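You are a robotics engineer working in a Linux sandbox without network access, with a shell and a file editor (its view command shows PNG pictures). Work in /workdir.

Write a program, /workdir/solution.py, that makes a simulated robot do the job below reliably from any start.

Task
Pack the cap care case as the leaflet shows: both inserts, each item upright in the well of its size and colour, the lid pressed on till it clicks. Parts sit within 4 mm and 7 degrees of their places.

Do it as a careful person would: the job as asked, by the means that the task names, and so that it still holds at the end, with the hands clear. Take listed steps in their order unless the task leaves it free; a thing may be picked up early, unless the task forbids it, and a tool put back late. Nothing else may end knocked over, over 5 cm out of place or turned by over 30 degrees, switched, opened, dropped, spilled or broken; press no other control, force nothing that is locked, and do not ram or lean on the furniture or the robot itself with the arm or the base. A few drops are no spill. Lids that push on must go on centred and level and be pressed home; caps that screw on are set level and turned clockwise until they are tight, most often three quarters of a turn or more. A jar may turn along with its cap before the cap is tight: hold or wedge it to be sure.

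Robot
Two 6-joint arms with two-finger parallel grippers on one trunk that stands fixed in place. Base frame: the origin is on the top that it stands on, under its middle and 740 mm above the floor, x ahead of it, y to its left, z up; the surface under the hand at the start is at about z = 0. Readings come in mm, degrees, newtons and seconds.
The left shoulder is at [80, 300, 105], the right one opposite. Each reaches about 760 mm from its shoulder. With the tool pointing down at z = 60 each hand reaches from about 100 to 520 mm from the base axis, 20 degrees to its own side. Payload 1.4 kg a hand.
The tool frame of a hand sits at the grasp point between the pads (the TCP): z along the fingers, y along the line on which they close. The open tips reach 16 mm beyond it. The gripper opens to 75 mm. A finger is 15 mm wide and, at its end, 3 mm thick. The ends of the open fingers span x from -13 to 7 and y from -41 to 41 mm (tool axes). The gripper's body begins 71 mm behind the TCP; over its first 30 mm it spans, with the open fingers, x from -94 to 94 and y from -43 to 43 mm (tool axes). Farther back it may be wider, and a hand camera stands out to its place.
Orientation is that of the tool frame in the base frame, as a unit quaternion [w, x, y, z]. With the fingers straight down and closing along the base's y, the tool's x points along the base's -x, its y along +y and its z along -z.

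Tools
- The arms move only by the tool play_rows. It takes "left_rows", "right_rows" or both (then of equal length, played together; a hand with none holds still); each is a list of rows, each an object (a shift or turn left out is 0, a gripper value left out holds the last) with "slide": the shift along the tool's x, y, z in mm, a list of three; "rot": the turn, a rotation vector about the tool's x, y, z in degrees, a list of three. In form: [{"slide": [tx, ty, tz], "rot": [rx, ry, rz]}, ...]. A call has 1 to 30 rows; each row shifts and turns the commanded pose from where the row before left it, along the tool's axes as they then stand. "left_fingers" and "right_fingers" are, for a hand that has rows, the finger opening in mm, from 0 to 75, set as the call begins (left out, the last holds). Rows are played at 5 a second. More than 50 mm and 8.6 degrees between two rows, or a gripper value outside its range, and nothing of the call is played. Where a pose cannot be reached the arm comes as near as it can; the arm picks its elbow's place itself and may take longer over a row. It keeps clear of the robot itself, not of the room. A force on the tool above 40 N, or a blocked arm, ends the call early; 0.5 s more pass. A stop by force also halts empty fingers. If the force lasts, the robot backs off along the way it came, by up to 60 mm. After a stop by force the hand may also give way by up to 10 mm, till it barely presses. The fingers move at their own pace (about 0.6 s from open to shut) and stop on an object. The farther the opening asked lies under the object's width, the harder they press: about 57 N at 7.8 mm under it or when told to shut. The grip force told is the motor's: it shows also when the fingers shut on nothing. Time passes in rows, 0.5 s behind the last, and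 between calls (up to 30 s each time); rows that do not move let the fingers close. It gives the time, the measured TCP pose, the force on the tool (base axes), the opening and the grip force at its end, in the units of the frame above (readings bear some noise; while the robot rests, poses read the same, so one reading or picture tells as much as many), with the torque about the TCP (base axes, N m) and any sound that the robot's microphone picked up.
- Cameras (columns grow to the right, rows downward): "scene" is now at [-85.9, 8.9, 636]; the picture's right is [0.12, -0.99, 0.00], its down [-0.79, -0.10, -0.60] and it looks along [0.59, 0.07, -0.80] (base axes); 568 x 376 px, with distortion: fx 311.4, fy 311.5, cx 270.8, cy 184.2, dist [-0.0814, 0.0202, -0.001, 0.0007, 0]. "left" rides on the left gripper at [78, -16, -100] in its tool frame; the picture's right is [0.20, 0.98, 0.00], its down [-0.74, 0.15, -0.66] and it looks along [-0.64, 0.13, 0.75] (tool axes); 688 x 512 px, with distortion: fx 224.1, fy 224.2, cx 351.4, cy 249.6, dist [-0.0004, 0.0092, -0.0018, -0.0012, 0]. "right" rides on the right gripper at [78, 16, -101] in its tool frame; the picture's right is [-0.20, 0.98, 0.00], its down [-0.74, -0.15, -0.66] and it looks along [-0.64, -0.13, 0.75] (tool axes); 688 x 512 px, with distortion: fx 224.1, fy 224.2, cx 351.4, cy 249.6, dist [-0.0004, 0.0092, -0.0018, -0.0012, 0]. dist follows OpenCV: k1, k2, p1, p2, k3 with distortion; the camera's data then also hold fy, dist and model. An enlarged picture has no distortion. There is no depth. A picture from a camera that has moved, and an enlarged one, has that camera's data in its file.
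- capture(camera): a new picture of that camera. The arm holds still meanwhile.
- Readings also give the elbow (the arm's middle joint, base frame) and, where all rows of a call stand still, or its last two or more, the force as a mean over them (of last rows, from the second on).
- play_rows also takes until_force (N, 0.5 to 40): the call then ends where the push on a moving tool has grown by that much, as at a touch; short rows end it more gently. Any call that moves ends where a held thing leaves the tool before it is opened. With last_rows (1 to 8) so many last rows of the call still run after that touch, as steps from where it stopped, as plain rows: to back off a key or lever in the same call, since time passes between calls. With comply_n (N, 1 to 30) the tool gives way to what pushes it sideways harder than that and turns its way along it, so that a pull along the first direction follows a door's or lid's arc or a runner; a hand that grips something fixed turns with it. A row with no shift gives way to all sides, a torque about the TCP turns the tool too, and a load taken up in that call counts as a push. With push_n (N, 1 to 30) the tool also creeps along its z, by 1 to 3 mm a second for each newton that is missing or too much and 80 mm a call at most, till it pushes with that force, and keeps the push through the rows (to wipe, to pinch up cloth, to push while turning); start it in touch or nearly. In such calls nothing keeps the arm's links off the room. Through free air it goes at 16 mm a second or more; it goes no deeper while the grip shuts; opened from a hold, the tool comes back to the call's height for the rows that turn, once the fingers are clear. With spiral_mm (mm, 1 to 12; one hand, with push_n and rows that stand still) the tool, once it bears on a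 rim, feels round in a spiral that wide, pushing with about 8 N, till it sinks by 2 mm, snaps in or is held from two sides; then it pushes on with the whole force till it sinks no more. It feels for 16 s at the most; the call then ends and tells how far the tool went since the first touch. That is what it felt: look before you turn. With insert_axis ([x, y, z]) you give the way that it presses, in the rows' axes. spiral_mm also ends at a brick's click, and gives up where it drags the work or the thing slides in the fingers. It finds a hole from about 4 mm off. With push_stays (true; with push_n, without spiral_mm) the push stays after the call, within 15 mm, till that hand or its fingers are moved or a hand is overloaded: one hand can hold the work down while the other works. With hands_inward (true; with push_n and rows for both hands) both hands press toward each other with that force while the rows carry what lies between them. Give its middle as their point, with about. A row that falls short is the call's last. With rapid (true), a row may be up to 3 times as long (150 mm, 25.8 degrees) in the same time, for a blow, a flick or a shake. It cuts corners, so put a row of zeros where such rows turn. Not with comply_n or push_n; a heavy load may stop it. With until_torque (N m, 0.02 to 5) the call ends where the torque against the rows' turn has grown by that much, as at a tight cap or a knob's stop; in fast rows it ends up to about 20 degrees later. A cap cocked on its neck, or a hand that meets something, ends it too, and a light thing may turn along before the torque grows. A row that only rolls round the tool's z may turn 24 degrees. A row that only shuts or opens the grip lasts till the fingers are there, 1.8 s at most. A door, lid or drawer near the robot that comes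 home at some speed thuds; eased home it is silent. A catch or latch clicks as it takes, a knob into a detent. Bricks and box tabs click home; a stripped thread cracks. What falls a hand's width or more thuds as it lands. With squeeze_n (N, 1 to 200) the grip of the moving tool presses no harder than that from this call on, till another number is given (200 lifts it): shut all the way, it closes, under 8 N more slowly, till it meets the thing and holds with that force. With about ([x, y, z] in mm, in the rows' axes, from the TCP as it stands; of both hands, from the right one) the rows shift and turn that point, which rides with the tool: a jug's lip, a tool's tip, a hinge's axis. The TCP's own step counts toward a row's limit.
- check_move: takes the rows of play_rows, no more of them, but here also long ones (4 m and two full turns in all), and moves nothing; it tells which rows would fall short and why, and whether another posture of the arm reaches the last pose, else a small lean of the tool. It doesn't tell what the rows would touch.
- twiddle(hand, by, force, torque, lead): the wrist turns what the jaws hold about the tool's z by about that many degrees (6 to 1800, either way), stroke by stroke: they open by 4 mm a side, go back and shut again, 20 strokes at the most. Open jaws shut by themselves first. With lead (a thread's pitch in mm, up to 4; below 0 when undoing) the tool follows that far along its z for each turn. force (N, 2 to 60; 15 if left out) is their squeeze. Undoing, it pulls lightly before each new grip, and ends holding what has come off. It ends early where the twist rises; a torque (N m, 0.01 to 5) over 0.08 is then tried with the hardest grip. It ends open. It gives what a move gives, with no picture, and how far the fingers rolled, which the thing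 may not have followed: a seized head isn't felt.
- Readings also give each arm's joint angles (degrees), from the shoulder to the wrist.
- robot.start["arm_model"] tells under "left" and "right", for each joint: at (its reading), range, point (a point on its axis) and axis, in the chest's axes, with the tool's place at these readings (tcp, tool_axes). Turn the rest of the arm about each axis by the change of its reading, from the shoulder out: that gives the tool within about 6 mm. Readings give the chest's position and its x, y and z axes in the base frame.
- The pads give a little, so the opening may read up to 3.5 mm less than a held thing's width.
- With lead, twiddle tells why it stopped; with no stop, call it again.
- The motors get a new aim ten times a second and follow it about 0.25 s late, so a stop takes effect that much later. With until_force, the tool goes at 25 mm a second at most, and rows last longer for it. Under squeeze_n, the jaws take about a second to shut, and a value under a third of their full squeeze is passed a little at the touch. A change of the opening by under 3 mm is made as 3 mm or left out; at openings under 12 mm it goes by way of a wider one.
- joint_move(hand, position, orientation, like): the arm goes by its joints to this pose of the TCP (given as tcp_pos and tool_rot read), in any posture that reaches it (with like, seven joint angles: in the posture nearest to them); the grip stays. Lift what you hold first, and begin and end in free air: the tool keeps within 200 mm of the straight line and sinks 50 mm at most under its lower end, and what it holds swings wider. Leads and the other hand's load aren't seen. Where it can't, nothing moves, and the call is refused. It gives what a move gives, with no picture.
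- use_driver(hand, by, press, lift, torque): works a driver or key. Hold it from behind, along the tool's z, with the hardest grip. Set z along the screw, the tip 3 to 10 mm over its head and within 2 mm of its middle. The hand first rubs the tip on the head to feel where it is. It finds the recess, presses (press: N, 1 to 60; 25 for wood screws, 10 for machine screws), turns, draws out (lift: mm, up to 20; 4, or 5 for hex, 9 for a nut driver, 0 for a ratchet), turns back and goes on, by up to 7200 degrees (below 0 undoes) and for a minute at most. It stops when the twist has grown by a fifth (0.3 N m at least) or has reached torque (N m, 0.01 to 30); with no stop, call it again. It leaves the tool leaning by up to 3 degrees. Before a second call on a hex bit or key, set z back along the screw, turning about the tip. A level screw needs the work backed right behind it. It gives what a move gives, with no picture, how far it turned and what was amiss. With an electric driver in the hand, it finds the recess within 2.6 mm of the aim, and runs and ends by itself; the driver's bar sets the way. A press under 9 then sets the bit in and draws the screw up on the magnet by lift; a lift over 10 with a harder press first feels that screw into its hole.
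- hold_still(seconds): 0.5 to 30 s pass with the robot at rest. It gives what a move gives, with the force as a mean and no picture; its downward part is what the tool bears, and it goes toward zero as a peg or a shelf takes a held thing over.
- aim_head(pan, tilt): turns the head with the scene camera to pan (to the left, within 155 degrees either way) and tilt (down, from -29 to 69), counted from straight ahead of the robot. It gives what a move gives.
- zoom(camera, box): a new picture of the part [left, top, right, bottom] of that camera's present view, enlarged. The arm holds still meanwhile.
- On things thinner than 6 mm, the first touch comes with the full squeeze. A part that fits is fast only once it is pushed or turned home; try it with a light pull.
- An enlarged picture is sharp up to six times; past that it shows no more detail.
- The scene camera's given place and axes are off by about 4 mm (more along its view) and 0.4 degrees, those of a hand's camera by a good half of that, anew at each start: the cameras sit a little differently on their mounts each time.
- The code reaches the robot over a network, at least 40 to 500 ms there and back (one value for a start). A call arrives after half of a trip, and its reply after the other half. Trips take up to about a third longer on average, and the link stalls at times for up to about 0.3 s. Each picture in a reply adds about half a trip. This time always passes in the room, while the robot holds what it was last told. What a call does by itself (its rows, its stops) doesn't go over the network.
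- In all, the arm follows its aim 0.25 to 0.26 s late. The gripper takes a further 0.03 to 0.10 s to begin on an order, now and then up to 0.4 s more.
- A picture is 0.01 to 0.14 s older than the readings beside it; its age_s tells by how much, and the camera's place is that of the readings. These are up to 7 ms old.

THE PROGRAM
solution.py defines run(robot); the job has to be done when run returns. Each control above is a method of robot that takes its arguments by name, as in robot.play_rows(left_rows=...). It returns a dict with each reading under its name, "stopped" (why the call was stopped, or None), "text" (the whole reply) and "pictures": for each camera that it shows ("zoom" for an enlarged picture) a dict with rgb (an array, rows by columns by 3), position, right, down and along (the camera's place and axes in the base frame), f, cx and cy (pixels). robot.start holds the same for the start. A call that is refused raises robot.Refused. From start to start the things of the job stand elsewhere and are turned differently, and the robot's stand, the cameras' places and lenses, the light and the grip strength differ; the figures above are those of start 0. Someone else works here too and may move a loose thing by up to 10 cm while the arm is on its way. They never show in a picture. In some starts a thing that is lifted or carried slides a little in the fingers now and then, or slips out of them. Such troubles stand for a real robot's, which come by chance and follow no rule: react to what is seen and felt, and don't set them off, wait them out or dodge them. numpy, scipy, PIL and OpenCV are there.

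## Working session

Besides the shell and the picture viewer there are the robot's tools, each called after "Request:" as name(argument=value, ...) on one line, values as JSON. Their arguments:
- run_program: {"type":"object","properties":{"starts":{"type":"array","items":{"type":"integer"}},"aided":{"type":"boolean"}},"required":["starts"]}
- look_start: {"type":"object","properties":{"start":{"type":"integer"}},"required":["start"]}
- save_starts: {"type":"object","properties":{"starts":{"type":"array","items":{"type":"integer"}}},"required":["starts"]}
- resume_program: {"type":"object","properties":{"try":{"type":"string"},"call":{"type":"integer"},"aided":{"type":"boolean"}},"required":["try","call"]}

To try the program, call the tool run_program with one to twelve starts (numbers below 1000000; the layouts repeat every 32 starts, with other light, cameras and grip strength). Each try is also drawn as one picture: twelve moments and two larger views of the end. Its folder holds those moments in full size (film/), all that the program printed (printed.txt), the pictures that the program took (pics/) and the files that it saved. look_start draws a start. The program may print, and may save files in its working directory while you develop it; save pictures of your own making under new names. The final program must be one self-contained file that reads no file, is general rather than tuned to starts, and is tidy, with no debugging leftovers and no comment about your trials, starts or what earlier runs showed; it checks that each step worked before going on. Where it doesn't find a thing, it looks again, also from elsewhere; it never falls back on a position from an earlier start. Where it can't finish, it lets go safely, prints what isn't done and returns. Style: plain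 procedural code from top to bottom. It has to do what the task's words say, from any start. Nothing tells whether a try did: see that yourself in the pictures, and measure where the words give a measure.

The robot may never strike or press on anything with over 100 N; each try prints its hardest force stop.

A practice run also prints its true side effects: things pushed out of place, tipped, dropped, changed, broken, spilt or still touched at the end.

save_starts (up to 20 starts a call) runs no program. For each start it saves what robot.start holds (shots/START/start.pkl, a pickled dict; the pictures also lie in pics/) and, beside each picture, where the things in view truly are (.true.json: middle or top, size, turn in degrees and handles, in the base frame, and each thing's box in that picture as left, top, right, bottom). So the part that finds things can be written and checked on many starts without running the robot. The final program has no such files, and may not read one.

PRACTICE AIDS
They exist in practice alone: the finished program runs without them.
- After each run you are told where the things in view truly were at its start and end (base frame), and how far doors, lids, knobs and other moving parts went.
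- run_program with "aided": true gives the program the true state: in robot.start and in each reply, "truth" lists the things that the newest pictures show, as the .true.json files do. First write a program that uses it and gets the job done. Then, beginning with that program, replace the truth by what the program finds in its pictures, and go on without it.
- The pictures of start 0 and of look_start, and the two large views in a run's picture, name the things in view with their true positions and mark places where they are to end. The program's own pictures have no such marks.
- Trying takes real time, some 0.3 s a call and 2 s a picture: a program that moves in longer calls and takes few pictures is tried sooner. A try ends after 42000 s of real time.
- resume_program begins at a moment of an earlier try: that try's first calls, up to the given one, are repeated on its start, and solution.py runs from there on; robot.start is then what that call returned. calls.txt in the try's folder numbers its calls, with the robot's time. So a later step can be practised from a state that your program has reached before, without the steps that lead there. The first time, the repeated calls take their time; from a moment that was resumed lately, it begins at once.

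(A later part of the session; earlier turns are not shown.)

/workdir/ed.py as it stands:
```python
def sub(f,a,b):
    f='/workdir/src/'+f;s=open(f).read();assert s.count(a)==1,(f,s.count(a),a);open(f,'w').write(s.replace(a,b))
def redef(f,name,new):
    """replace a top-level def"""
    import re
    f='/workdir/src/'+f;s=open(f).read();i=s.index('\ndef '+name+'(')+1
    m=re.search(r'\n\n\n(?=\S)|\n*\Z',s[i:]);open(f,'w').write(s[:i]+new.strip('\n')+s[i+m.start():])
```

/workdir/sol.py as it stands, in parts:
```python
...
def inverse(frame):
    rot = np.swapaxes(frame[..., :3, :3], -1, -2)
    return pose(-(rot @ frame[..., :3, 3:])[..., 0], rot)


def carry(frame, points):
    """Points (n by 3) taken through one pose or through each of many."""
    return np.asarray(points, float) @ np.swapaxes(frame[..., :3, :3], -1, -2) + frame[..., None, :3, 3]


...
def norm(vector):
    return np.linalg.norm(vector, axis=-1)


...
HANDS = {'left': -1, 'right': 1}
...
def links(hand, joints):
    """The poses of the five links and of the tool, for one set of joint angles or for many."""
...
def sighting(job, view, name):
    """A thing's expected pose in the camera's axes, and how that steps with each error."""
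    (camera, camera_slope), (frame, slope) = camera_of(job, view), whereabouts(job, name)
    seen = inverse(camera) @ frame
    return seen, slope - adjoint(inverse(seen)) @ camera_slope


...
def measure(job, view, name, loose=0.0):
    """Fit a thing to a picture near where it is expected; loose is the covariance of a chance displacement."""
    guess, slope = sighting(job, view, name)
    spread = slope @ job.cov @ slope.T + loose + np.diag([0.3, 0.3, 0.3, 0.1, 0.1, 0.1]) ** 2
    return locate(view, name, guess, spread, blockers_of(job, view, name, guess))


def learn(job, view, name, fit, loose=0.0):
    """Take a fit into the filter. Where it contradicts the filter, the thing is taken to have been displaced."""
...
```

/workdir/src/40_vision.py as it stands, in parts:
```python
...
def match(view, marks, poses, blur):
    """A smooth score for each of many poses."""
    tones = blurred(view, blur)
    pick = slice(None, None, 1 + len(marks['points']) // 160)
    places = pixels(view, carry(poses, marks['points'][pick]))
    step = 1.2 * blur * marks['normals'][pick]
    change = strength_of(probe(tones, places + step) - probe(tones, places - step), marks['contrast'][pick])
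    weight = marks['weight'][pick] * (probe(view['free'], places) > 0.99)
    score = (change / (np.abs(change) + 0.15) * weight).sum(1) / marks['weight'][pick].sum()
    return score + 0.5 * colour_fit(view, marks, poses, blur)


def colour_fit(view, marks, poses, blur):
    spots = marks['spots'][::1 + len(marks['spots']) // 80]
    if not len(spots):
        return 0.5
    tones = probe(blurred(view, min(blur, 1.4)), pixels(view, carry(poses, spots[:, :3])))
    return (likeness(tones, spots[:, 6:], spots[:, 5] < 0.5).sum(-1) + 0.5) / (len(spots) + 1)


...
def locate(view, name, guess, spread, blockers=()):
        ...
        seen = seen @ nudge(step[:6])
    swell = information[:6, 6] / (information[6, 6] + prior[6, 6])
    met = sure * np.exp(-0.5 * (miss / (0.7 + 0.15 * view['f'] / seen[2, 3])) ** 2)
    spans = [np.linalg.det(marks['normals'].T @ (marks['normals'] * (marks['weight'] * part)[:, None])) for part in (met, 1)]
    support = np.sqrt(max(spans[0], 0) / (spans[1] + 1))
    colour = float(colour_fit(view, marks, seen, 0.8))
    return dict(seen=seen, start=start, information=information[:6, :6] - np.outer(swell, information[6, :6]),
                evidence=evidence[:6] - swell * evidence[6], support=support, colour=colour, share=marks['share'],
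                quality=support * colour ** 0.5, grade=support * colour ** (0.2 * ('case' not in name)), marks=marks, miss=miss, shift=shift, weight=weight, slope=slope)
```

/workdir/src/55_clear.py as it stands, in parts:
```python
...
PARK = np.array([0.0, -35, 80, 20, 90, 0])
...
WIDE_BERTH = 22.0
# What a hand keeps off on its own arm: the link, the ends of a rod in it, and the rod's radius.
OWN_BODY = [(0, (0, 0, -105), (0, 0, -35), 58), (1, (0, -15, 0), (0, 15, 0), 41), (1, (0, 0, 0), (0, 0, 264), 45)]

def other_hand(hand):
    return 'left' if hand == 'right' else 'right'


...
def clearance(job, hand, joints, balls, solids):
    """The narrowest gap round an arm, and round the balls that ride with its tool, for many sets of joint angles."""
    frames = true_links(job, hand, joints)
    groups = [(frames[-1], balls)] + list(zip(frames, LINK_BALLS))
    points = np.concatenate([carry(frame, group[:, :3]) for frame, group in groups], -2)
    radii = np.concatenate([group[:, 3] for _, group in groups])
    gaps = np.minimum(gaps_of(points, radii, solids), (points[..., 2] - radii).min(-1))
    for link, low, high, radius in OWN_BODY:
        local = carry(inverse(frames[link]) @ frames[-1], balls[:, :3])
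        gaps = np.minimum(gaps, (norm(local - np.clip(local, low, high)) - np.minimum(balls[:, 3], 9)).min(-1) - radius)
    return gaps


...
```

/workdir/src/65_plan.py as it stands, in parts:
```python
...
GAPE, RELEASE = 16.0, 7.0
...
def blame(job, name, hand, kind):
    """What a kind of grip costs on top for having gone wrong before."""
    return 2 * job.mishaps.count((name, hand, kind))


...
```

```bash
cd /workdir; cat src/65_plan.py src/70_survey.py
```

```text
# ---------------------------------------------------------------- choosing grips

TILTS = (-38, -30, -22, -12, 0, 8, 16, 24, 31, 38, 44, 50)
LEANS = (0, -8, 8, -16, 16, -23, 23, -30, 30)
GAPE, RELEASE = 16.0, 7.0
NEVER = 1e3


def turns_of(name):
    """The turns that leave a thing alike, as a column."""
    return standing(0, 0, np.arange(0, 360, SHAPES[name]['period'] or 15))[:, None]


def grips_of(name):
    """Tool poses in a thing's axes, by turn and by kind; each kind's width and cost.

    The tool tilts about the line on which the fingers close. On a handle it may also lean across that line, to reach farther.
    """
    shape = SHAPES[name]
    if name in BAYS:
        holds = [(yaw, INSERT_TOP, 12, lean, 0.0) for yaw in (90, 270) for lean in LEANS]
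        holds += [(yaw, INSERT_TOP, 32, 0, 1.5) for yaw in (0, 180)]
    elif name == 'case lid':
        holds = [(0, LID_TOP, 24, lean, 0.0) for lean in LEANS]
    elif shape['b']:
        holds = [(yaw, INSERT_TOP + up, 2 * shape[side], 0, cost + up / 6)
                 for yaw, side, cost in ((90, 'a', 0.0), (0, 'b', 0.8)) for up in (0, 5)]
    elif ITEMS[name][6] == 'bottle':
        holds = [(0, 30, 30, 0, 0.0), (0, 55, 20.6, 0, 1.2)]
    else:
        holds = [(0, max(INSERT_TOP, shape['height'] - 32) + up, 2 * shape['a'], 0, up / 6) for up in (0, 5)]
    poses, widths, costs = [], [], []
    for (yaw, level, width, lean, cost), tilt in itertools.product(holds, TILTS):
        turn = grip_turn(0, tilt)
        tips = pose([0, 0, level + 3.5 + (width / 2 + 6.5) * abs(np.sin(np.radians(lean)))], spin(2, yaw) @ spin(0, lean))
        poses.append(tips @ pose(-(FINGER_POINTS @ turn[2]).min() * UP, turn))
        widths.append(width)
        costs.append(cost + ((tilt - 5) / 35) ** 2 + lean ** 2 / 130)
    return SimpleNamespace(poses=turns_of(name) @ np.array(poses), widths=np.array(widths), costs=np.array(costs), kinds=range(len(poses)))


def aloft(job, hand, name, tool, grip, rise):
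    """The pose of a tool with a thing in its grip, raised so far.

    Where the wrist can't bend for that, the thing hangs aslant. A leaning grip is drawn farther up and in, so that it may swing.
    """
    shape, frame = SHAPES[name], tool @ inverse(grip)
    foot = list(itertools.product((-shape['a'], shape['a']), (-shape['b'], shape['b']), [0]))
    ease = np.clip(1.6 * (joints_for(job, hand, lifted(tool, rise))[..., 3:4] - 80), 0, 18)
    axis = unit(np.cross(tool[..., :3, 3] - arm_base(hand), UP))
    held = pose(frame[..., :3, 3]) @ nudge(np.concatenate([0 * axis, ease * axis], -1)) @ pose(rot=frame[..., :3, :3])
    dip = carry(frame, foot)[..., 2].min(-1) - carry(held, foot)[..., 2].min(-1)
    swing = 0.7 * shape['b'] * np.abs(grip[..., 2, 1:2]) * (UP + np.cross(axis, UP))
    return pose((rise + dip)[..., None] * UP + swing) @ held @ grip


def backed_off(name, tool, share=1.0):
    """The tool drawn up, square to the line on which the fingers close, till they are clear of the thing."""
    across = tool[..., :3, 1]
    return pose(share * (58 if 'bottle' in name else 40 if name in ITEMS else 33) * unit(UP - across * across[..., 2:])) @ tool


def rise_of(name, frame, solids):
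    """How far a thing has to go straight up from this pose to be free of what stands round it."""
    body, rises = body_balls(name), np.array([22.0, 33, 43, 55, 67, 79, 97])
    gaps = gaps_of(carry(pose(np.outer(rises, UP)) @ frame, body[:, :3]), body[:, 3], solids, 11.5)
    return rises[np.argmax(gaps - rises / 200)]


def strain(job, hand, name, tools):
    """The joint angles at tool poses and on the way back from them, and how awkward these are."""
    joints = joints_for(job, hand, np.array([backed_off(name, tools, share) for share in (0, 0.5, 1)]))
    spare = workable(hand, joints)
    costs = (np.maximum(20 - spare[:2], 0) ** 2).mean(0) / 60 + (joints[0, ..., 5] / 110) ** 2 + ((joints[0, ..., 4] - 90) / 50) ** 2
    return joints, np.where(spare.min(0) > 2, costs, NEVER)


def station(job, hand, name, grips, frame, gape, kinds=True):
    """What it costs to take a thing, or to let it go, at this pose: for each kind of grip, at its best turn."""
    solids = obstacles(job, hand, [name])
    itself = [bounded(moved_planes(frame, planes)) for planes in SHAPES[name]['solids']]
    rise, tools = rise_of(name, frame, solids), frame @ grips.poses
    joints, costs = strain(job, hand, name, tools)
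    joints = np.concatenate([joints, [joints_for(job, hand, aloft(job, hand, name, tools, grips.poses, rise))]])
    if gape == RELEASE:
        costs += (np.maximum(150 - lean_of(tools), 0) / 10) ** 2 + 75 * tools[..., 2, 1] ** 2
    costs = np.where(kinds & (workable(hand, joints[-1]) > 2), costs, NEVER)
    for width in set(grips.widths):
        for stage in range(4):
            pick = (costs < NEVER) & (grips.widths == width)
            if pick.any():
                balls = hand_balls(hand, width + gape * (stage < 3))
                costs[pick] += NEVER * (clearance(job, hand, joints[stage, pick], balls, solids + itself * (stage < 3)) < 1)
        pick = (costs < NEVER) & (grips.widths == width)
        if pick.any():
            room = clearance(job, hand, joints_for(job, hand, lifted(tools[pick], 6)), hand_balls(hand, width + gape), solids)
            costs[pick] += np.maximum(9.5 - room, 0) / 3
    best = costs.argmin(0), np.arange(len(grips.widths))
    return SimpleNamespace(hand=hand, frame=frame, rise=rise, costs=costs[best], grips=grips.poses[best], above=joints[-1][best])


def place_of(name):
    """What a thing is to end on, and its pose there."""
    if name in ITEMS:
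        return ITEMS[name][0], standing(*ITEMS[name][1:3])
    return 'care case', standing(BAYS[name], 0, 0, CASE_FLOOR) if name in BAYS else standing(0, 0, 0, LID_SEAT)


def blame(job, name, hand, kind):
    """What a kind of grip costs on top for having gone wrong before."""
    return 2 * job.mishaps.count((name, hand, kind))


def best_leg(job, name, grips, pairs, parent):
    """The cheapest way to carry a thing between a pair of stations for which a route is found."""
    options = [(grips.costs[kind] + take.costs[kind] + put.costs[kind] + blame(job, name, take.hand, grips.kinds[kind]), kind, take, put)
               for take, put in pairs for kind in range(len(grips.costs))]
    routes = 0
    for cost, kind, take, put in sorted(options, key=lambda option: option[0])[:20]:
        if cost >= NEVER or routes == 3:
            break
        hand, grip, width = take.hand, take.grips[kind], grips.widths[kind]
        balls, solids = loaded_balls(hand, width, name, grip), obstacles(job, hand, [name])
        ends = np.array([take.above[kind], put.above[kind]])
        if clearance(job, hand, ends[int(job.parents[name] == hand):], balls, solids).min() < 2:
            continue
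        routes += 1
        if route(job, hand, *ends, balls, solids) is not None:
            target = inverse(where(job, parent)) @ put.frame @ put.grips[kind] @ inverse(grip)
            return SimpleNamespace(name=name, hand=hand, kind=grips.kinds[kind], grip=grip, width=width, lift=take.rise, rise=put.rise,
                                   parent=parent, target=target, cost=cost)
    return None


def stopovers(job, name):
    """Upright poses where a thing may stand for a while, the room round each, and what it then rides on."""
    shape, grid = SHAPES[name], table_grid(5)
    points = grid.reshape(-1, 3) + 8 * UP
    free = cv2.resize(job.bare, grid.shape[1::-1]).ravel() > -0.5
    case = moved_planes(where(job, 'care case'), box_planes((-154, -99, 0), (154, 99, CASE_TOP)))
    for planes in STAND + TURRETS + job.walls + solids_of(job, set(job.frames) - {name}) + [case]:
        free &= (planes[:, :3] @ points.T - planes[:, 3:]).max(0) > 0
    distance = 5 * cv2.distanceTransform(np.uint8(free.reshape(grid.shape[:2])), cv2.DIST_L2, 5) - 3
    x, y, _ = grid[::4, ::4][distance[::4, ::4] > min(shape['a'], shape['b'] or shape['a'])].T
    frames = standing(x[:, None], y[:, None], np.arange(0, shape['period'] or 1, 15 if name in LARGE else 30)).reshape(-1, 4, 4)
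    frames = frames[np.minimum(*[norm(frames[:, :2, 3] - arm_base(hand)[:2]) for hand in HANDS]) < 560]
    outline = np.vstack([contour(shape['a'] * part, shape['b'] * part, 12)[0] for part in ((1, 0.6, 0.2) if name in LARGE else (1,))])
    room = probe(distance, (carry(frames, outline) - grid[0, 0])[..., 1::-1] / 5).min(-1)
    frames, room = frames[room > 8], np.minimum(room[room > 8], 60)
    bays = [standing(x, 0, turn, CASE_FLOOR) for insert, x in BAYS.items() for turn in (0, 180) if name in BAYS and insert not in job.packed]
    frames = np.concatenate([frames, where(job, 'care case') @ np.reshape(bays, (-1, 4, 4))])
    return frames, np.r_[room, [8] * len(bays)], [None] * len(room) + ['care case'] * len(bays)


def hope_of(job, name, grips, ends, frames):
    """A quick guess at the cost of a leg between one of some stations and each of many poses."""
    hope = np.full(len(frames), NEVER)
    for end in ends:
        kinds = np.argsort(end.costs + grips.costs)[:min(10, (end.costs < NEVER).sum())]
        near = norm(frames[:, :2, 3] - arm_base(end.hand)[:2]) < 600
        if len(kinds) and near.any():
            costs = strain(job, end.hand, name, frames[near, None, None] @ grips.poses[::1 + len(grips.poses) // 12, kinds])[1].min(1)
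            hope[near] = np.minimum(hope[near], (costs + end.costs[kinds] + grips.costs[kinds]).min(1))
    return hope


def plan(job, name):
    """The next leg of a thing's way to its place: straight there if it can be, else to where it can be taken anew."""
    usual, (parent, local), holder = grips_of(name), place_of(name), job.parents[name]
    grips, place = usual, where(job, parent) @ local
    puts = [station(job, hand, name, usual, place, RELEASE) for hand in HANDS]
    if holder in HANDS:
        grip = inverse(where(job, name)) @ true_tool(job, holder)
        grips = SimpleNamespace(poses=turns_of(name) @ grip, widths=np.array([job.openings[holder] + 1]), costs=np.zeros(1), kinds=['held'])
        takes = [SimpleNamespace(hand=holder, rise=0, costs=np.zeros(1), grips=[grip], above=[job.joints[holder]])]
        pairs = [(takes[0], station(job, holder, name, grips, place, RELEASE))] * ((name, holder, 'held') not in job.mishaps[-1:])
    else:
        takes = [station(job, hand, name, usual, where(job, name), GAPE) for hand in HANDS]
        pairs = zip(takes, puts)
    best = best_leg(job, name, grips, pairs, parent)
    if best and best.cost < 6 or min(min(end.costs.min() for end in ends) for ends in (takes, puts)) >= NEVER:
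        return best
    frames, room, parents = stopovers(job, name)
    chosen = np.flatnonzero((np.random.default_rng(0).random(len(frames)) < 2500 / len(frames)) | (room == 8))
    frames, room = frames[chosen], room[chosen]
    hope = hope_of(job, name, grips, takes, frames) + hope_of(job, name, usual, puts, frames) + 20 / room
    least = best.cost - 1 if best else NEVER
    for _ in range(25):
        if not len(hope) or hope.min() >= least:
            break
        index = np.argmin(hope)
        frame = frames[index]
        hope[(norm(frames[:, :3, 3] - frame[:3, 3]) < 45) & (np.abs(wrap(yaw_of(frames) - yaw_of(frame))) < 20)] = NEVER
        onward = 20 / room[index] + min((station(job, put.hand, name, usual, frame, GAPE, put.costs < NEVER).costs + put.costs + usual.costs).min()
                                        for put in puts)
        if onward < least:
            gape = RELEASE if parents[chosen[index]] else GAPE
            pairs = [(take, station(job, take.hand, name, grips, frame, gape, take.costs < NEVER)) for take in takes]
            leg = best_leg(job, name, grips, pairs, parents[chosen[index]])
            if leg and leg.cost + onward < least:
                best, least = leg, leg.cost + onward - 1.5
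    return best


# ---------------------------------------------------------------- the first look round

PENS = [name for name in ITEMS if ITEMS[name][6] == 'pen']
LARGE = ['care case', 'case lid', 'grey insert', 'green insert', 'leaflet']
SMALL = sorted(ITEMS, key=lambda name: name == 'black fabric pen')
IN_RACK = lifted(np.eye(4), 4.0)
ASIDE = np.array([0.0, 15, 40, 80, 90, 0])
OVERLOOKS = np.array([[0.0, -22, 96, 86, 90, 0], [45, -22, 96, 86, 100, -40]])
SURE = 0.52


def sweep(job, pans):
    """Views of the table from the head: for each pan, a far and a near one."""
    lens, views = job.lenses['scene'], []
    for pan in pans:
        job.robot.aim_head(pan=pan, tilt=58)
        views += [enlarge(job, 'scene', [lens['cx'], lens['cy'] + shift * lens['f']], 620 / lens['f']) for shift in (-0.22, 0.22)]
        if abs(pan) < 30:
            views.append(look_all(job, 'scene'))
    return views


def spot(job, views, names):
    """Find those of the named things whose place is not known."""
    for name in [name for name in names if name not in job.frames]:
        pens = [where(job, pen)[:3, 3] for pen in PENS if pen in job.frames]
        near = np.mean(pens, 0) if name == 'black fabric pen' and pens else None
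        chosen = [view for view in views if ('dist' in view) == (name == 'care case') or view['camera'] in HANDS]
        found = find(job, chosen, name, [IN_RACK if name in PENS else np.eye(4)], near, 130)
        if found and found[0][0] > SURE:
            settle(job, name, found[0][1])
    if 'pen rack' not in job.frames and all(pen in job.frames for pen in PENS):
        places = np.array([where(job, pen)[:2, 3] for pen in PENS])
        along = np.linalg.svd(places - places.mean(0))[2][0]
        settle(job, 'pen rack', standing(*places.mean(0), np.degrees(np.arctan2(along[1], along[0]))))


def survey(job):
    """Park the arms, find everything, and learn how the cameras and the arms are off. Gives what was not found."""
    for hand in HANDS:
        joints = job.joints[hand]
        follow(job, hand, [np.array([joints[0], -10, 72, 80, 90, joints[5]]), np.array([0, -25, 80, 70, 90, 0]), PARK])
    views = sweep(job, (66, 22, -22, -66))
    spot(job, views, LARGE)
    find_walls(job, views)
    spot(job, views, SMALL)
    for hand, side in HANDS.items():
        if any(name not in job.frames for name in LARGE + SMALL) and travel(job, hand, ASIDE):
            more = sweep(job, (-85 * side, -55 * side, -20 * side))
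            spot(job, more, LARGE + SMALL)
            views += more
    park(job, *HANDS)
    for name in LARGE[:4]:
        if name in job.frames:
            views.append(look(job, 'scene', carry(where(job, name), [SHAPES[name]['middle']])[0], SHAPES[name]['extent']))
    for view in views:
        if 'dist' not in view:
            observe(job, view, SMALL + LARGE[:4] + ['pen rack'])
    find_walls(job, views)
    job.bare = wood_map(job, views, table_grid(10))
    if 'care case' not in job.frames:
        return ['care case']
    votes = sum(label_side(job, view) for view in views)
    for hand, joints in itertools.product(HANDS, OVERLOOKS):
        if travel(job, hand, joints):
            view = look_all(job, hand)
            if observe(job, view, SMALL + LARGE[:4], 0.58):
                spot(job, [view], LARGE + SMALL)
                votes += label_side(job, view)
    if votes < 0:
        turn_round(job, 'care case')
    return [name for name in LARGE[:4] + SMALL if name not in job.frames]
```

```bash
cd /workdir; cat src/80_handle.py src/90_run.py e19.py spy.py; cat ns.sh; cat h8.py
```

```text
# ---------------------------------------------------------------- picking up and putting down

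SQUEEZE, UNSURE = 25.0, 3.0
SLIP = np.diag([3, 3, 3, 4, 4, 4]) ** 2


def work_fingers(job, hand, opening, **options):
    return play(job, hand, [job.aims[hand]], fingers=opening, **options)


def close_look(job, camera, name):
    shape = SHAPES[name]
    return look(job, camera, carry(where(job, name), [shape['middle']])[0], shape['extent'] + 15)


def grade(fit):
    return fit['grade'] if fit else 0.0


def check(job, view, name, *chances):
    """Refine what is believed of a thing, which may have been displaced by one of the chances; false if it isn't seen."""
    best, loose = measure(job, view, name), chances[0]
    for chance in chances:
        if grade(best) < 0.7:
            fit = measure(job, view, name, chance)
            if grade(fit) > grade(best) + 0.03:
                best, loose = fit, chance
    if grade(best) < 0.5:
        return False
    learn(job, view, name, best, loose)
    return True


def forget(job, name):
    """A thing is not where it was believed to be."""
    job.last_seen[name] = where(job, name)
    del job.frames[name], job.parents[name]


def differs(first, second, shift, turn):
    step = step_of(inverse(first) @ second)
    return norm(step[:3]) > shift or norm(step[3:]) > turn


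def grip_on(job, leg):
    return inverse(where(job, leg.name)) @ true_tool(job, leg.hand)


def check_held(job, view, leg):
    """Refine what is believed of a held thing, which may have slid or swung in the fingers."""
    grip = grip_on(job, leg)
    slip = adjoint(grip) @ np.diag([2.5, 1, 2.5, 2 + 12 * abs(grip[2, 1]), 4, 2]) ** 2 @ adjoint(grip).T
    return check(job, view, leg.name, slip, 9 * slip)


def holds(job, leg):
    """Whether the fingers still have the thing between them."""
    if 4 < job.openings[leg.hand] < leg.width + 8:
        return True
    forget(job, leg.name)
    return False


def centre_on(job, hand, name):
    """The fingers hold a thing in their middle: that tells how the hand's camera is seated."""
    slots = np.r_[np.arange(STATES)[SLOTS[hand]][22:], np.arange(STATES)[SLOTS[name]]]
    trials = job.errors[slots] + 0.01 * np.eye(13, 12, -1)
    held = job.mounts[hand] @ nudge(trials[:, :6]) @ job.frames[name] @ nudge(trials[:, 6:])
    offsets = carry(held, [inverse(held[0])[2, 3] * UP])[:, 0, 1]
    slope = np.zeros((1, STATES))
    slope[0, slots] = (offsets[1:] - offsets[0]) / 0.01
    insist(job, slope, -offsets[:1], [0.4])


def doubt_at(job, hand, joints, name):
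    """How many mm a hand may be off from a thing when it comes to these joint angles."""
    there = SimpleNamespace(**{**vars(job), 'joints': {hand: joints}})
    slope = sighting(there, {'camera': hand}, name)[1][:3]
    return np.trace(slope @ job.cov @ slope.T) ** 0.5


def take(job, leg):
    """Pick a thing up; false if that didn't go as planned."""
    hand, name = leg.hand, leg.name
    frame = where(job, name)

    def tool_for(share):
        return backed_off(name, where(job, name) @ leg.grip, share)

    def still_there():
        if not check(job, close_look(job, hand, name), name, doubt_of(frame, 5, 5)):
            forget(job, name)
        return name in job.frames and not differs(frame, where(job, name), 7, 8)

    if doubt_at(job, hand, joints_for(job, hand, tool_for(1)), name) > UNSURE:
        if not travel(job, hand, joints_for(job, hand, tool_for(1)), 22, fingers=leg.width + GAPE):
            return False
        check(job, close_look(job, hand, name), name, doubt_of(frame, 2, 2))
    if not (travel(job, hand, joints_for(job, hand, tool_for(1)), fingers=leg.width + GAPE) and still_there()):
        return False
    if differs(tool_for(1), true_tool(job, hand), 3, 3):
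        glide(job, hand, tool_for(1), 5)
    if not (glide(job, hand, tool_for(0.45), 6) and still_there()):
        return False
    tool = lifted(tool_for(0), -6 * abs(leg.grip[2, 1]))
    for _ in range(2):
        if differs(tool, true_tool(job, hand), 3.5, 3):
            glide(job, hand, tool, 6)
    if differs(tool, true_tool(job, hand), 7, 5) or not (work_fingers(job, hand, 0, squeeze_n=200 if name in LARGE else SQUEEZE) and holds(job, leg)):
        work_fingers(job, hand, leg.width + GAPE)
        glide(job, hand, backed_off(name, true_tool(job, hand)), 8)
        return False
    tool = true_tool(job, hand)
    loosen(job, name, doubt_of(frame, 1.5, 2, 0.5, 0.7))
    hand_over(job, name, hand)
    glide(job, hand, [lifted(tool, leg.lift - 10), aloft(job, hand, name, tool, grip_on(job, leg), leg.lift)], 6)
    if not holds(job, leg) or not check_held(job, close_look(job, hand, name), leg):
        return False
    centre_on(job, hand, name)
    return not differs(leg.grip, grip_on(job, leg), 5, 6)


def put(job, leg):
    """Carry the held thing to the end of its leg and let it go there; false if that didn't go as planned."""
    hand, name, shape = leg.hand, leg.name, SHAPES[leg.name]
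    rim = {'care case': CASE_TOP - leg.target[2, 3], None: 3}.get(leg.parent, INSERT_TOP)

    def target():
        return where(job, leg.parent) @ leg.target

    def tool_for(height):
        return lifted(target(), height) @ grip_on(job, leg)

    def miss():
        return step_of(inverse(target()) @ where(job, name))

    def aim(both):
        """See the thing and what it is to go into from the hand, and from the head too if need be."""
        unseen = {name, leg.parent} - {None}
        for camera in (hand, 'scene'):
            if camera == hand or unseen or both:
                view = look(job, camera, (target()[:3, 3] + where(job, name)[:3, 3]) / 2 + 25 * UP, shape['extent'] + 35)
                if not holds(job, leg):
                    return False
                if (name in unseen or name != 'case lid') and check_held(job, view, leg):
                    unseen.discard(name)
                if leg.parent and check(job, view, leg.parent, doubt_of(where(job, leg.parent), 3, 1.5)):
                    unseen.discard(leg.parent)
        return not unseen and not differs(grip, grip_on(job, leg), 5, 6)

    grip, wary = grip_on(job, leg), name in BAYS or not leg.parent
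    for berth in (22, 0):
        above = joints_for(job, hand, aloft(job, hand, name, tool_for(0), grip_on(job, leg), leg.rise))
        if not berth or doubt_at(job, hand, above, leg.parent or 'care case') > UNSURE:
            arrived = travel(job, hand, above, berth)
            if not (holds(job, leg) and arrived and aim(wary)):
                return False
    glide(job, hand, tool_for(rim + 5), 4)
    for attempt in range(4):
        for count, tolerance in enumerate(np.linspace(0.8, 1.3, 5) if leg.parent else [4]):
            if not aim(count == 0 and (wary or attempt > 0)):
                return False
            if norm(miss()[:2]) + np.radians(abs(miss()[5])) * shape['b'] / 2 < tolerance and miss()[2] > rim:
                break
            glide(job, hand, [tool_for(rim + 10), tool_for(rim + 5)], 3)
        for _ in range(2):
            if miss()[2] > rim - 3:
                glide(job, hand, tool_for(rim - 7), 2.5)
        if miss()[2] < rim - 3 or not leg.parent:
            for _ in range(2):
                if miss()[2] > 1.5:
                    glide(job, hand, tool_for(-1.5), 3, until_force=15)
            if miss()[2] < (4 if leg.parent else 8):
                break
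        glide(job, hand, [tool_for(rim + 15), tool_for(rim + 7)], 3)
    else:
        job.mishaps.append((name, hand, 'held'))
        return False
    believe(job, name, target(), doubt_of(target(), *((0.7, 1) if leg.parent else (3, 2))), leg.parent)
    work_fingers(job, hand, leg.width + (RELEASE if leg.parent else GAPE))
    glide(job, hand, backed_off(name, true_tool(job, hand)), 8)
    if not check(job, close_look(job, hand, name), name, SLIP):
        forget(job, name)
        return False
    return True


def press_lid(job):
    """Press on the middle of the lid's handle with shut fingers, harder step by step; true if it clicked."""
    hand = min(HANDS, key=lambda hand: abs(norm(where(job, 'case lid')[:2, 3] - arm_base(hand)[:2]) - 300))

    def tool_for(height):
        top = carry(where(job, 'case lid'), [SHAPES['case lid']['height'] * UP])[0]
        toward = top - arm_base(hand)
        turn = grip_turn(np.degrees(np.arctan2(toward[1], toward[0])), 11)
        return pose(top + height * UP - turn @ [7, 0, 16], turn)

    if not (travel(job, hand, joints_for(job, hand, tool_for(25))) and work_fingers(job, hand, 0, squeeze_n=200)):
        return False
    check(job, close_look(job, hand, 'case lid'), 'case lid', doubt_of(where(job, 'case lid'), 2, 1))
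    glide(job, hand, [tool_for(12), tool_for(-2)], 3)
    clicks = 0
    for _ in range(25):
        pressed = play(job, hand, [lifted(job.aims[hand], -depth) for depth in (2.5, 5, 5, 5)])
        clicks += bool(clicks or job.reply.get('heard'))
        if not pressed or clicks > 2 or clicks and job.reply[hand + '_ft_force'][2] > 32:
            break
    for _ in range(12):
        if true_tool(job, hand)[2, 3] < tool_for(12)[2, 3]:
            play(job, hand, [lifted(job.aims[hand], height) for height in (7, 14, 20)])
    return clicks > 0


# ---------------------------------------------------------------- the job

STEPS = [['balm jar', 'paste jar', 'wax jar'], ['proofer bottle', 'rinse bottle', 'wash bottle'],
         ['stain soap', 'felt brush', 'sweatband tape', 'suede eraser', 'lint refill'], PENS]


def in_place(job, name):
    parent, local = place_of(name)
    if job.parents.get(name) != parent:
        return False
    seen, period = inverse(where(job, parent) @ local) @ where(job, name), SHAPES[name]['period']
    return norm(seen[:3, 3]) < 3 and lean_of(seen) < 5 and (not period or abs(wrap(yaw_of(seen), period)) < 5)


def search(job, name):
    park(job, *HANDS)
    if name in job.last_seen:
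        spot(job, [look(job, 'scene', job.last_seen[name][:3, 3] * [1, 1, 0], 220)], [name])
    if name not in job.frames:
        spot(job, sweep(job, (66, 22, -22, -66)), [name])
    return name in job.frames


def pack(job, name):
    """Bring one thing to its place, whatever happens on the way."""
    for _ in range(10):
        if name not in job.frames and not search(job, name):
            return False
        if in_place(job, name):
            job.packed.append(name)
            return True
        leg = plan(job, name)
        if leg is None:
            return False
        if not ((job.parents[name] in HANDS or take(job, leg)) and put(job, leg)) and leg.kind != 'held':
            job.mishaps.insert(0, (name, leg.hand, leg.kind))
    return False


def order_of(job):
    inserts = sorted(BAYS, key=lambda name: -(where(job, 'care case') @ place_of(name)[1])[1, 3])
    return inserts + sum(STEPS, [])


def run(robot):
    job,res=begin(robot)
    try:
        if not res: print('missing',survey(job));snap(job)
        bad=[n for n in order_of(job)+['case lid'] if n not in job.packed and not (place_of(n)[0] in job.packed+['care case'] and not any(p in HANDS for p in job.parents.values()) and pack(job,n))]
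        print('not packed',bad,job.robot.n,'click','case lid' in job.packed and press_lid(job))
        park(job,*HANDS)
    finally: finish(job)


import pickle,time,traceback,os,glob
np.set_printoptions(precision=1,suppress=True,linewidth=170)
class Spy:
    """dev only: logs every call"""
    def __init__(s,robot,n=0): s.r=robot;s.n=n;s.start=robot.start;s.Refused=robot.Refused;s.log=[('start',{},robot.start)];s.truth={t['name']:t for t in robot.start.get('truth',[])};s.job=None
    def __getattr__(s,k):
        def f(**kw):
            s.n+=1
            r=getattr(s.r,k)(**kw);s.log.append((k,kw,{a:b for a,b in r.items() if a!='pictures' or KEEP}))
            for t in r.get('truth',[]):
                o=s.truth.get(t['name']);j=s.job
                if o and j and norm(np.subtract(o['centre'],t['centre']))>2.5 and t['name']!=getattr(j,'now',None):
                    note(j,'MOVED',t['name'],o['centre'],o['yaw'],'->',t['centre'],t['yaw'],'tilt',t['tilt'])
                s.truth[t['name']]=t
            if s.job and r.get('stopped'): note(s.job,'STOP',r['stopped'][:110])
            if s.job:
                for l in r.get('text','').split('\n'):
                    if any(w in l for w in ('sound','would','short','click','thud','left the','heard')) and l!=r.get('stopped'): note(s.job,'TEXT',l[:160])
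            return r
        return f
KEEP=False
def tpose(t): return standing(t['centre'][0],t['centre'][1],t['yaw'],t['foot_top_z'][0])
def jobstate(job): return {k:v for k,v in vars(job).items() if k!='robot'}
def snap(job):
    st=jobstate(job);st['reply']={k:v for k,v in st['reply'].items() if k!='pictures'}
    pickle.dump((st,job.robot.truth),open(f'snap{job.robot.n}.pkl','wb'));note(job,'snap')
def begin(robot):
    """fresh job, or the one saved at the call that this run resumes from"""
    if robot.start.get('time_s',1)==0:
        job=new_job(Spy(robot));job.robot.job=job
        return job,False
    d,n=open('/workdir/resume.txt').read().split()
    st,T=pickle.load(open(f'/workdir/runs/{d}/snap{n}.pkl','rb'))
    spy=Spy(robot,int(n));spy.truth.update(T)
    job=SimpleNamespace(robot=spy,**{**jobstate(new_job(spy)),**st}) if 'pictures' in robot.start and len(robot.start['pictures'])==3 else SimpleNamespace(robot=spy,**{'mishaps':[],'last_seen':{},**st})
    spy.job=job
    return job,True
def finish(job):
    pickle.dump(job.robot.log,open('log.pkl','wb'));pickle.dump((jobstate(job),job.robot.truth),open('job.pkl','wb'))
def note(job,*a):
    with open('notes.txt','a') as f: print(f'[{job.robot.n}]',*a,file=f)
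def tru(job,n):
    t=job.robot.truth.get(n);return t and (t['centre'],t['yaw'],t['tilt'])
def tiltof(G): return float(np.degrees(np.arctan2(-G[2,0],-G[2,2])))
_check,_plan,_take,_put,_glide,_pack,_forget,_travel,_centre_on,_measure=check,plan,take,put,glide,pack,forget,travel,centre_on,measure
FITS=[]
def measure(job,view,name,*a):
    f=_measure(job,view,name,*a);FITS.append(f);return f
def check(job,view,name,*a):
    FITS.clear();b=where(job,name);c=camera_of(job,view)[0];st={k:(v.copy() if hasattr(v,'copy') else v) for k,v in jobstate(job).items()}
    r=_check(job,view,name,*a)
    note(job,'  check' if r else '  CHECK FAILED',view['camera'],name,' '.join(f"{grade(f):.2f}/{f['share']:.1f}" if f else '-' for f in FITS),step_of(inverse(b)@where(job,name)),f"cam {norm(carry(camera_of(job,view)[0]@inverse(c),[b[:3,3]])[0]-b[:3,3]):.1f}")
    if not r or max(map(grade,FITS))<.6:
        st.pop('lenses');st.pop('reply')
        pickle.dump((st,{k:v for k,v in view.items() if k not in('tones','smooth')},name,a,job.robot.truth.get(name)),open(f'weak{job.robot.n}_{name[:4]}.pkl','wb'))
    return r
def plan(job,name):
    t=time.process_time();leg=_plan(job,name)
    if leg: note(job,'PLAN',name,leg.hand,leg.kind,f'tilt {tiltof(leg.grip):.0f} lean {np.degrees(np.arcsin(leg.grip[2,1])):.0f} w {leg.width:.0f} cost {leg.cost:.1f}',leg.parent,leg.target[:3,3],f'{time.process_time()-t:.0f}s',tru(job,name),where(job,name)[:3,3])
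    else: note(job,'NO PLAN',name,tru(job,name),where(job,name)[:3,3])
    return leg
def take(job,leg):
    job.leg=None;r=_take(job,leg);note(job,'take' if r else 'TAKE FAILED',job.openings[leg.hand],tru(job,leg.name),step_of(inverse(leg.grip)@grip_on(job,leg)) if leg.name in job.frames else '');return r
def put(job,leg):
    job.leg=leg;r=_put(job,leg);job.leg=None;note(job,'put' if r else 'PUT FAILED',tru(job,leg.name),where(job,leg.name)[:3,3] if leg.name in job.frames else '');return r
def glide(job,hand,tools,*a,**k):
    leg=getattr(job,'leg',None);m=lambda:step_of(inverse(where(job,leg.parent)@leg.target)@where(job,leg.name))
    on=leg and job.parents.get(leg.name)==hand
    if on: b=m();want=step_of(inverse(where(job,leg.parent)@leg.target)@np.reshape(tools,(-1,4,4))[-1]@inverse(grip_on(job,leg)))[2]
    r=_glide(job,hand,tools,*a,**k)
    if on: note(job,f'  glide to {want:.0f}',b,'->',m(),job.reply[hand+'_ft_force'])
    else: note(job,'  glide err',step_of(inverse(np.reshape(tools,(-1,4,4))[-1])@true_tool(job,hand)))
    return r
def travel(job,hand,goal,*a,**k):
    r=_travel(job,hand,goal,*a,**k)
    if not r: note(job,'TRAVEL FAILED',hand,goal,job.joints[hand])
    return r
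_doubt_at=doubt_at
def doubt_at(job,*a):
    r=_doubt_at(job,*a);note(job,f"  doubt {r:.1f}");return r
def forget(job,name): note(job,'FORGET',name,tru(job,name));_forget(job,name)
def pack(job,name):
    job.now=name;r=_pack(job,name);job.now=None;note(job,'PACKED' if r else 'NOT PACKED',name,tru(job,name));snap(job);return r
#!/bin/bash
# ns.sh run [starts]: only what went wrong, and relays
r=$1;shift
for d in $( [ $# = 0 ] && ls -d runs/${r}_start* || for s in "$@"; do echo runs/${r}_start$s; done); do echo "== $d"; grep -E 'FAILED|MOVED|STOP|TEXT|NO PLAN|NOT PACKED|FORGET|NOTE|PLAN.* cost [0-9.]+ None|PLAN.* cost ([4-9]|[0-9][0-9])\.|PLAN.*held' $d/notes.txt | grep -v 'heard: snap' | sed -E 's/\.0([],) ])/\1/g; s/ +/ /g; s/None//g; s/\[0\. 0\. 0\. 0\. 0\. 0\.\] cam 0\.0//' | cut -c1-${W:-140} | head -${H:-30}; done
from rp import *
ORDER=[n for n in ITEMS if n!='lint refill' and n not in PENS]+['lint refill']+PENS+['case lid']
def tiltof(G): return float(np.degrees(np.arctan2(-G[2,0],-G[2,2])))
def sim(s,verbose=False):
    job,T=loadjob(rundir(s,'01[567]'));out=[];t0=time.time();job.mishaps=[]
    if s==34: job.walls[0][3,3]=-740
    if s==52: settle(job,"lint refill",standing(349,-680))
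    for n in sorted(BAYS,key=lambda n:-(where(job,'care case')@place_of(n)[1])[1,3])+ORDER:
        for hop in range(4):
            t=time.time();leg=plan(job,n);p,l=place_of(n)
            if leg is None:
                g=grips_of(n)
                ok=[[int((station(job,h,n,g,f,gp).costs<NEVER).sum()) for h in HANDS] for f,gp,ls in ((where(job,n),GAPE,LEANS if n in LARGE else (0,)),(where(job,p)@l,RELEASE,(0,)))]
                out.append(f'FAIL {n} {ok} at {where(job,n)[:2,3].round()} {yaw_of(where(job,n)):.0f}');believe(job,n,where(job,p)@l,np.eye(6),p);break
            lean=abs(np.degrees(np.arcsin(leg.grip[2,1])))
            done=leg.parent==p and norm(leg.target[:3,3]-l[:3,3])<1 and (n not in BAYS or abs(yaw_of(leg.target))<1)
            if verbose: print(n,leg.hand,'tilt',round(tiltof(leg.grip)),'lean',round(lean),'w',leg.width,'cost',round(leg.cost,1),leg.parent,leg.lift,leg.rise,round(time.time()-t,1))
            elif not done or leg.cost>5 or lean>1: out.append(f'{n[:5]}:{"" if done else "R" if leg.parent is None else "B"}{leg.hand[0]} t{tiltof(leg.grip):.0f}{f" L{lean:.0f}" if lean>1 else ""} c{leg.cost:.1f}')
            believe(job,n,where(job,leg.parent)@leg.target,np.eye(6),leg.parent)
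            if done: break
        job.packed.append(n)
    print(s,s%32,f'{time.time()-t0:.0f}s',' | '.join(out),flush=True)
if __name__=='__main__':
    for s in sys.argv[1:]: sim(int(s),len(sys.argv)==2)
```

```bash
cd /workdir; cat ed.py; grep -h -E 'MOVED|left the tool' runs/*/notes.txt | cut -c1-170 | sort | uniq | head -30; grep -l 'left the tool' runs/*/notes.txt; cat rp.py | head -40
```

```text
def sub(f,a,b):
    f='/workdir/src/'+f;s=open(f).read();assert s.count(a)==1,(f,s.count(a),a);open(f,'w').write(s.replace(a,b))
def redef(f,name,new):
    """replace a top-level def"""
    import re
    f='/workdir/src/'+f;s=open(f).read();i=s.index('\ndef '+name+'(')+1
    m=re.search(r'\n\n\n(?=\S)|\n*\Z',s[i:]);open(f,'w').write(s[:i]+new.strip('\n')+s[i+m.start():])
[461] STOP stopped in row 7 (left hand): the held thing left the tool; the commanded pose is now the measured one
[46] MOVED wax jar [324.0, 600.0, 22.0] 83.0 -> [273.0, 570.0, 22.0] 157.0 tilt 0
[69] STOP stopped in row 5 (right hand): the held thing left the tool; the commanded pose is now the measured one
runs/035_start67/notes.txt
from dv2 import *
import os
def rundir(s,run=None): return sorted(glob.glob(f'/workdir/runs/{run or "*"}_start{s}'))[-1]
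class Replay:
    def __init__(s,d): s.log=pickle.load(open(d+'/log.pkl','rb'));s.start=s.log[0][2];s.i=1;s.Refused=Exception
    def __getattr__(s,k):
        def f(**kw):
            assert s.log[s.i][0]==k,(s.i,k,s.log[s.i][0]);s.i+=1;return s.log[s.i-1][2]
        return f
def loadjob(d):
    st,T=pickle.load(open(d+'/job.pkl','rb'));return SimpleNamespace(robot=None,**st),T
```

```bash
cd /workdir; grep -B14 -A6 'left the tool' runs/035_start67/notes.txt | cut -c1-150 | head -60; grep -l 'MOVED' runs/*/notes.txt; ls runs | tail -30
```

```text
[59] put ([328.0, -94.0, 27.0], -90.0, 0) [325.7 -96.4   5.9]
[59] PACKED grey insert ([328.0, -94.0, 27.0], -90.0, 0)
[59] snap
[59] PLAN green insert right 9 tilt 38 lean 0 w 12 cost 1.9 care case [74.5 -0.   6. ] 1s ([510.0, -650.0, 21.0], -90.0, 0) [ 507.  -651.4    0.1]
[59]   doubt 2.0
[61]   check right green insert 0.85/0.8 [ 0. -0.  0. -0.  0. -0.] cam 2.4
[62]   glide err [ 0.5 -0.1  0.2  0.   0.  -0. ]
[63]   glide err [ 3.  -0.8  1.7 -0.2  0.5  0.3]
[64]   check right green insert 0.81/0.8 [-0. -0.  0. -0.  0.  0.] cam 1.7
[65]   glide err [-1.6 -1.3 -2.1  0.   0.1 -0. ]
[67]   glide err [ 4.6  0.9  1.4 -0.   0.6  0.3]
[68]   check right green insert 0.80/0.8 [ 0.3 -0.6  0.3 -0.  -0.1  0. ] cam 0.1
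[68] take 11.6 ([507.0, -649.0, 39.0], -90.0, 1) [-1.2 -0.2  0.5 -0.2 -0.2 -0. ]
[68]   doubt 2.1
[69] STOP stopped in row 5 (right hand): the held thing left the tool; the commanded pose is now the measured one
[69] TRAVEL FAILED right [ 15.5 -26.  137.1  29.3  99.   14.7] [-43.7  32.   57.8  57.9  72.9 -35.1]
[69] FORGET green insert ([480.0, -642.0, 21.0], -93.0, 0)
[69] PUT FAILED ([480.0, -642.0, 21.0], -93.0, 0) 
[72] PLAN green insert right 8 tilt 31 lean 0 w 12 cost 0.8 care case [74.5  0.   6. ] 1s ([480.0, -642.0, 21.0], -93.0, 0) [ 477.3 -643.4    0. ]
[72]   doubt 7.3
[74]   check right green insert 0.87/0.7 [ 0.4 -0.5  0.  -0.  -0.  -0. ] cam 0.6
--
[448]   glide to 13 [ 0.   0.5 25.7 -0.   0.2  0. ] -> [ 0.   0.1 11.9 -0.2 -0.   0.1] [-0.7, 0.3, 0.0]
[449]   glide to -1 [ 0.   0.1 11.9 -0.2 -0.   0.1] -> [-0.6 -0.9 -0.6 -0.2 -0.   0.1] [0.6, -0.2, 1.2]
[451]   glide err [ 1.5  0.1  2.6  0.   0.4 -0. ]
[452]   check right red fabric pen 0.74/0.7 [-0.3 -0.1 -0.  -0.  -0.   0. ] cam 0.9
[452] put ([258.0, -193.0, 46.0], -42.0, 0) [ 256.3 -194.     6.1]
[452] PACKED red fabric pen ([258.0, -193.0, 46.0], -42.0, 0)
[452] snap
[452] PLAN case lid left 32 tilt 31 lean 8 w 24 cost 3.4 care case [-0.  0. 19.] 1s None [549.1 254.8  -0.2]
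[452]   doubt 2.4
[455]   check left case lid 0.84/0.7 [-0.  -0.1 -0.1 -0.   0.  -0. ] cam 3.8
[456]   glide err [ 0.1 -1.2 -1.1 -0.1 -0.1  0. ]
[457]   glide err [-0.5 -0.8  1.9  0.1 -0.1  0.1]
[458]   check left case lid 0.80/0.7 [-0. -0. -0. -0.  0. -0.] cam 1.0
[459]   glide err [ 0.6 -0.7  0.9  0.2 -0.  -0.1]
[461] STOP stopped in row 7 (left hand): the held thing left the tool; the commanded pose is now the measured one
[461]   glide err [ 3.5 -2.   7.1  1.1  0.2 -0.6]
[461] FORGET case lid None
[461] TAKE FAILED 0.0 None 
[464] PLAN case lid left 9 tilt 38 lean 0 w 24 cost 4.6 care case [ 0.  0. 19.] 5s None [534.3 255.6   0. ]
[464]   doubt 7.3
[466]   check left case lid 0.82/0.8 [-0.1 -1.8 -0.  -0.   0.   0. ] cam 1.0
runs/033_start64/notes.txt
023_start32
024_start32
025_start32
026_start32
027_start32
028_start32
029_start32
029_start33
029_start36
029_start39
030_start34
031_start64
031_start69
031_start82
031_start84
032_start69
033_start64
033_start69
033_start82
033_start84
034_start64
034_start69
034_start70
034_start71
034_start76
034_start82
035_start65
035_start67
035_start71
035_start82
```

```bash
cd /workdir; cp -r src src_035; cat > /tmp/e.py <<'EOF'
import sys;sys.path.insert(0,'/workdir')
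from ed import *
# 1 tracking
sub('40_vision.py',"return score + 0.5 * colour_fit(view, marks, poses, blur)","return score + (0.15 if view['camera'] in HANDS else 0.5) * colour_fit(view, marks, poses, blur)")
sub('40_vision.py',"quality=support * colour ** 0.5, grade=support * colour ** (0.2 * ('case' not in name)), marks=marks,","quality=support * colour ** 0.5, marks=marks,")
redef('80_handle.py','grade','''
def grade(fit):
    return fit['support'] if fit else 0.0
''')
redef('80_handle.py','check','''
def check(job, view, name, *chances):
    """Refine what is believed of a thing, which may have been displaced by one of the chances; false if it isn't seen."""
    best, loose, expected = measure(job, view, name), chances[0], sighting(job, view, name)[0]
    for chance in chances:
        if grade(best) < 0.75:
            fit = measure(job, view, name, chance)
            if fit and grade(fit) > grade(best) + 0.03 + 0.008 * norm(fit['seen'][:3, 3] - expected[:3, 3]):
                best, loose = fit, chance
    if grade(best) < 0.55:
        return False
    learn(job, view, name, best, loose)
    return True
''')
# 2 guard
sub('55_clear.py',"""# What a hand keeps off on its own arm: the link, the ends of a rod in it, and the rod's radius.
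OWN_BODY = [(0, (0, 0, -105), (0, 0, -35), 58), (1, (0, -15, 0), (0, 15, 0), 41), (1, (0, 0, 0), (0, 0, 264), 45)]""",
"""# What a hand keeps off on either arm: the link, the ends of a rod in it, and the rod's radius.
OWN_BODY = [(0, (0, 0, -105), (0, 0, -35), 65), (1, (0, -15, 0), (0, 15, 0), 48), (1, (0, 0, 0), (0, 0, 264), 52)]""")
sub('55_clear.py',"""    for link, low, high, radius in OWN_BODY:
        local = carry(inverse(frames[link]) @ frames[-1], balls[:, :3])
""","""    for arm, (link, low, high, radius) in itertools.product((frames, links(other_hand(hand), PARK)), OWN_BODY):
        local = carry(inverse(arm[link]) @ frames[-1], balls[:, :3])
""")
# 3 blame by joints
sub('65_plan.py',"""    best = costs.argmin(0), np.arange(len(grips.widths))
    return SimpleNamespace(hand=hand, frame=frame, rise=rise, costs=costs[best], grips=grips.poses[best], above=joints[-1][best])""",
"""    for arm, failed in job.mishaps:
        costs += 2.5 * (arm == hand) * (np.abs(joints[0] - failed).max(-1) < 12)
    best = costs.argmin(0), np.arange(len(grips.widths))
    return SimpleNamespace(hand=hand, frame=frame, rise=rise, costs=costs[best], grips=grips.poses[best], at=joints[0][best], above=joints[-1][best])""")
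sub('65_plan.py','''def blame(job, name, hand, kind):
    """What a kind of grip costs on top for having gone wrong before."""
    return 2 * job.mishaps.count((name, hand, kind))


''','')
sub('65_plan.py',"""put.costs[kind] + blame(job, name, take.hand, grips.kinds[kind]), kind, take, put)
               for take, put in pairs for kind in range(len(grips.costs))]""","""put.costs[kind], kind, take, put) for take, put in pairs for kind in range(len(grips.costs))]""")
sub('65_plan.py',"""hand=hand, kind=grips.kinds[kind], grip=grip, width=width, lift=take.rise, rise=put.rise,
                                   parent=parent, target=target, cost=cost)""","""hand=hand, grip=grip, width=width, lift=take.rise, rise=put.rise,
                                   parent=parent, target=target, cost=cost, start=take.at[kind], end=put.at[kind])""")
sub('65_plan.py',", costs=np.array(costs), kinds=range(len(poses)))",", costs=np.array(costs))")
sub('65_plan.py',", costs=np.zeros(1), kinds=['held'])",", costs=np.zeros(1))")
sub('65_plan.py',"grips=[grip], above=[job.joints[holder]])]","grips=[grip], at=[None], above=[job.joints[holder]])]")
sub('65_plan.py',"""place, RELEASE))] * ((name, holder, 'held') not in job.mishaps[-1:])""","""place, RELEASE))]""")
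sub('80_handle.py',"""        job.mishaps.append((name, hand, 'held'))
        return False""","""        job.mishaps.append((hand, leg.end))
        return False""")
EOF
python3 /tmp/e.py; grep -n "kind" src/*.py | grep -v '65_plan'; cat runs/035_start82/notes.txt | sed -n '/^\[5[0-9]\]/p' | cut -c1-160 | head -30
```

```text
src/90_run.py:35:        if not ((job.parents[name] in HANDS or take(job, leg)) and put(job, leg)) and leg.kind != 'held':
src/90_run.py:36:            job.mishaps.insert(0, (name, leg.hand, leg.kind))
[50]   glide err [ 0.4  0.5 -1.1 -0.1 -0.   0.2]
[51]   glide err [-3.1  0.5 -2.8 -0.1 -0.5  0.2]
[52]   check right grey insert 0.83/0.8 [ 0. -0. -0. -0.  0.  0.] cam 0.5
[53]   glide err [ 3.4 -1.4  0.8  0.   0.1  0.1]
[54]   glide err [-5.5  0.8 -5.3 -0.1 -1.2  0.2]
[56]   glide err [ 0.6  0.9 -0.4 -0.   0.2 -0.1]
[56] TAKE FAILED 28.2 ([602.0, -175.0, 21.0], 87.0, 0) [-21.9   1.6 -33.9  -0.1  -0.9   0.1]
[56] PLAN grey insert right 139 tilt 24 lean 8 w 12 cost 0.9 None [130.  40.  -0.] 1s ([602.0, -175.0, 21.0], 87.0, 0) [ 602.6 -176.1    0. ]
[56]   doubt 1.8
[58]   check right grey insert 0.84/0.8 [-0. -0. -0. -0. -0. -0.] cam 1.4
[59]   glide err [ 1.3 -2.7  2.7  0.4  0.7  0.2]
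```

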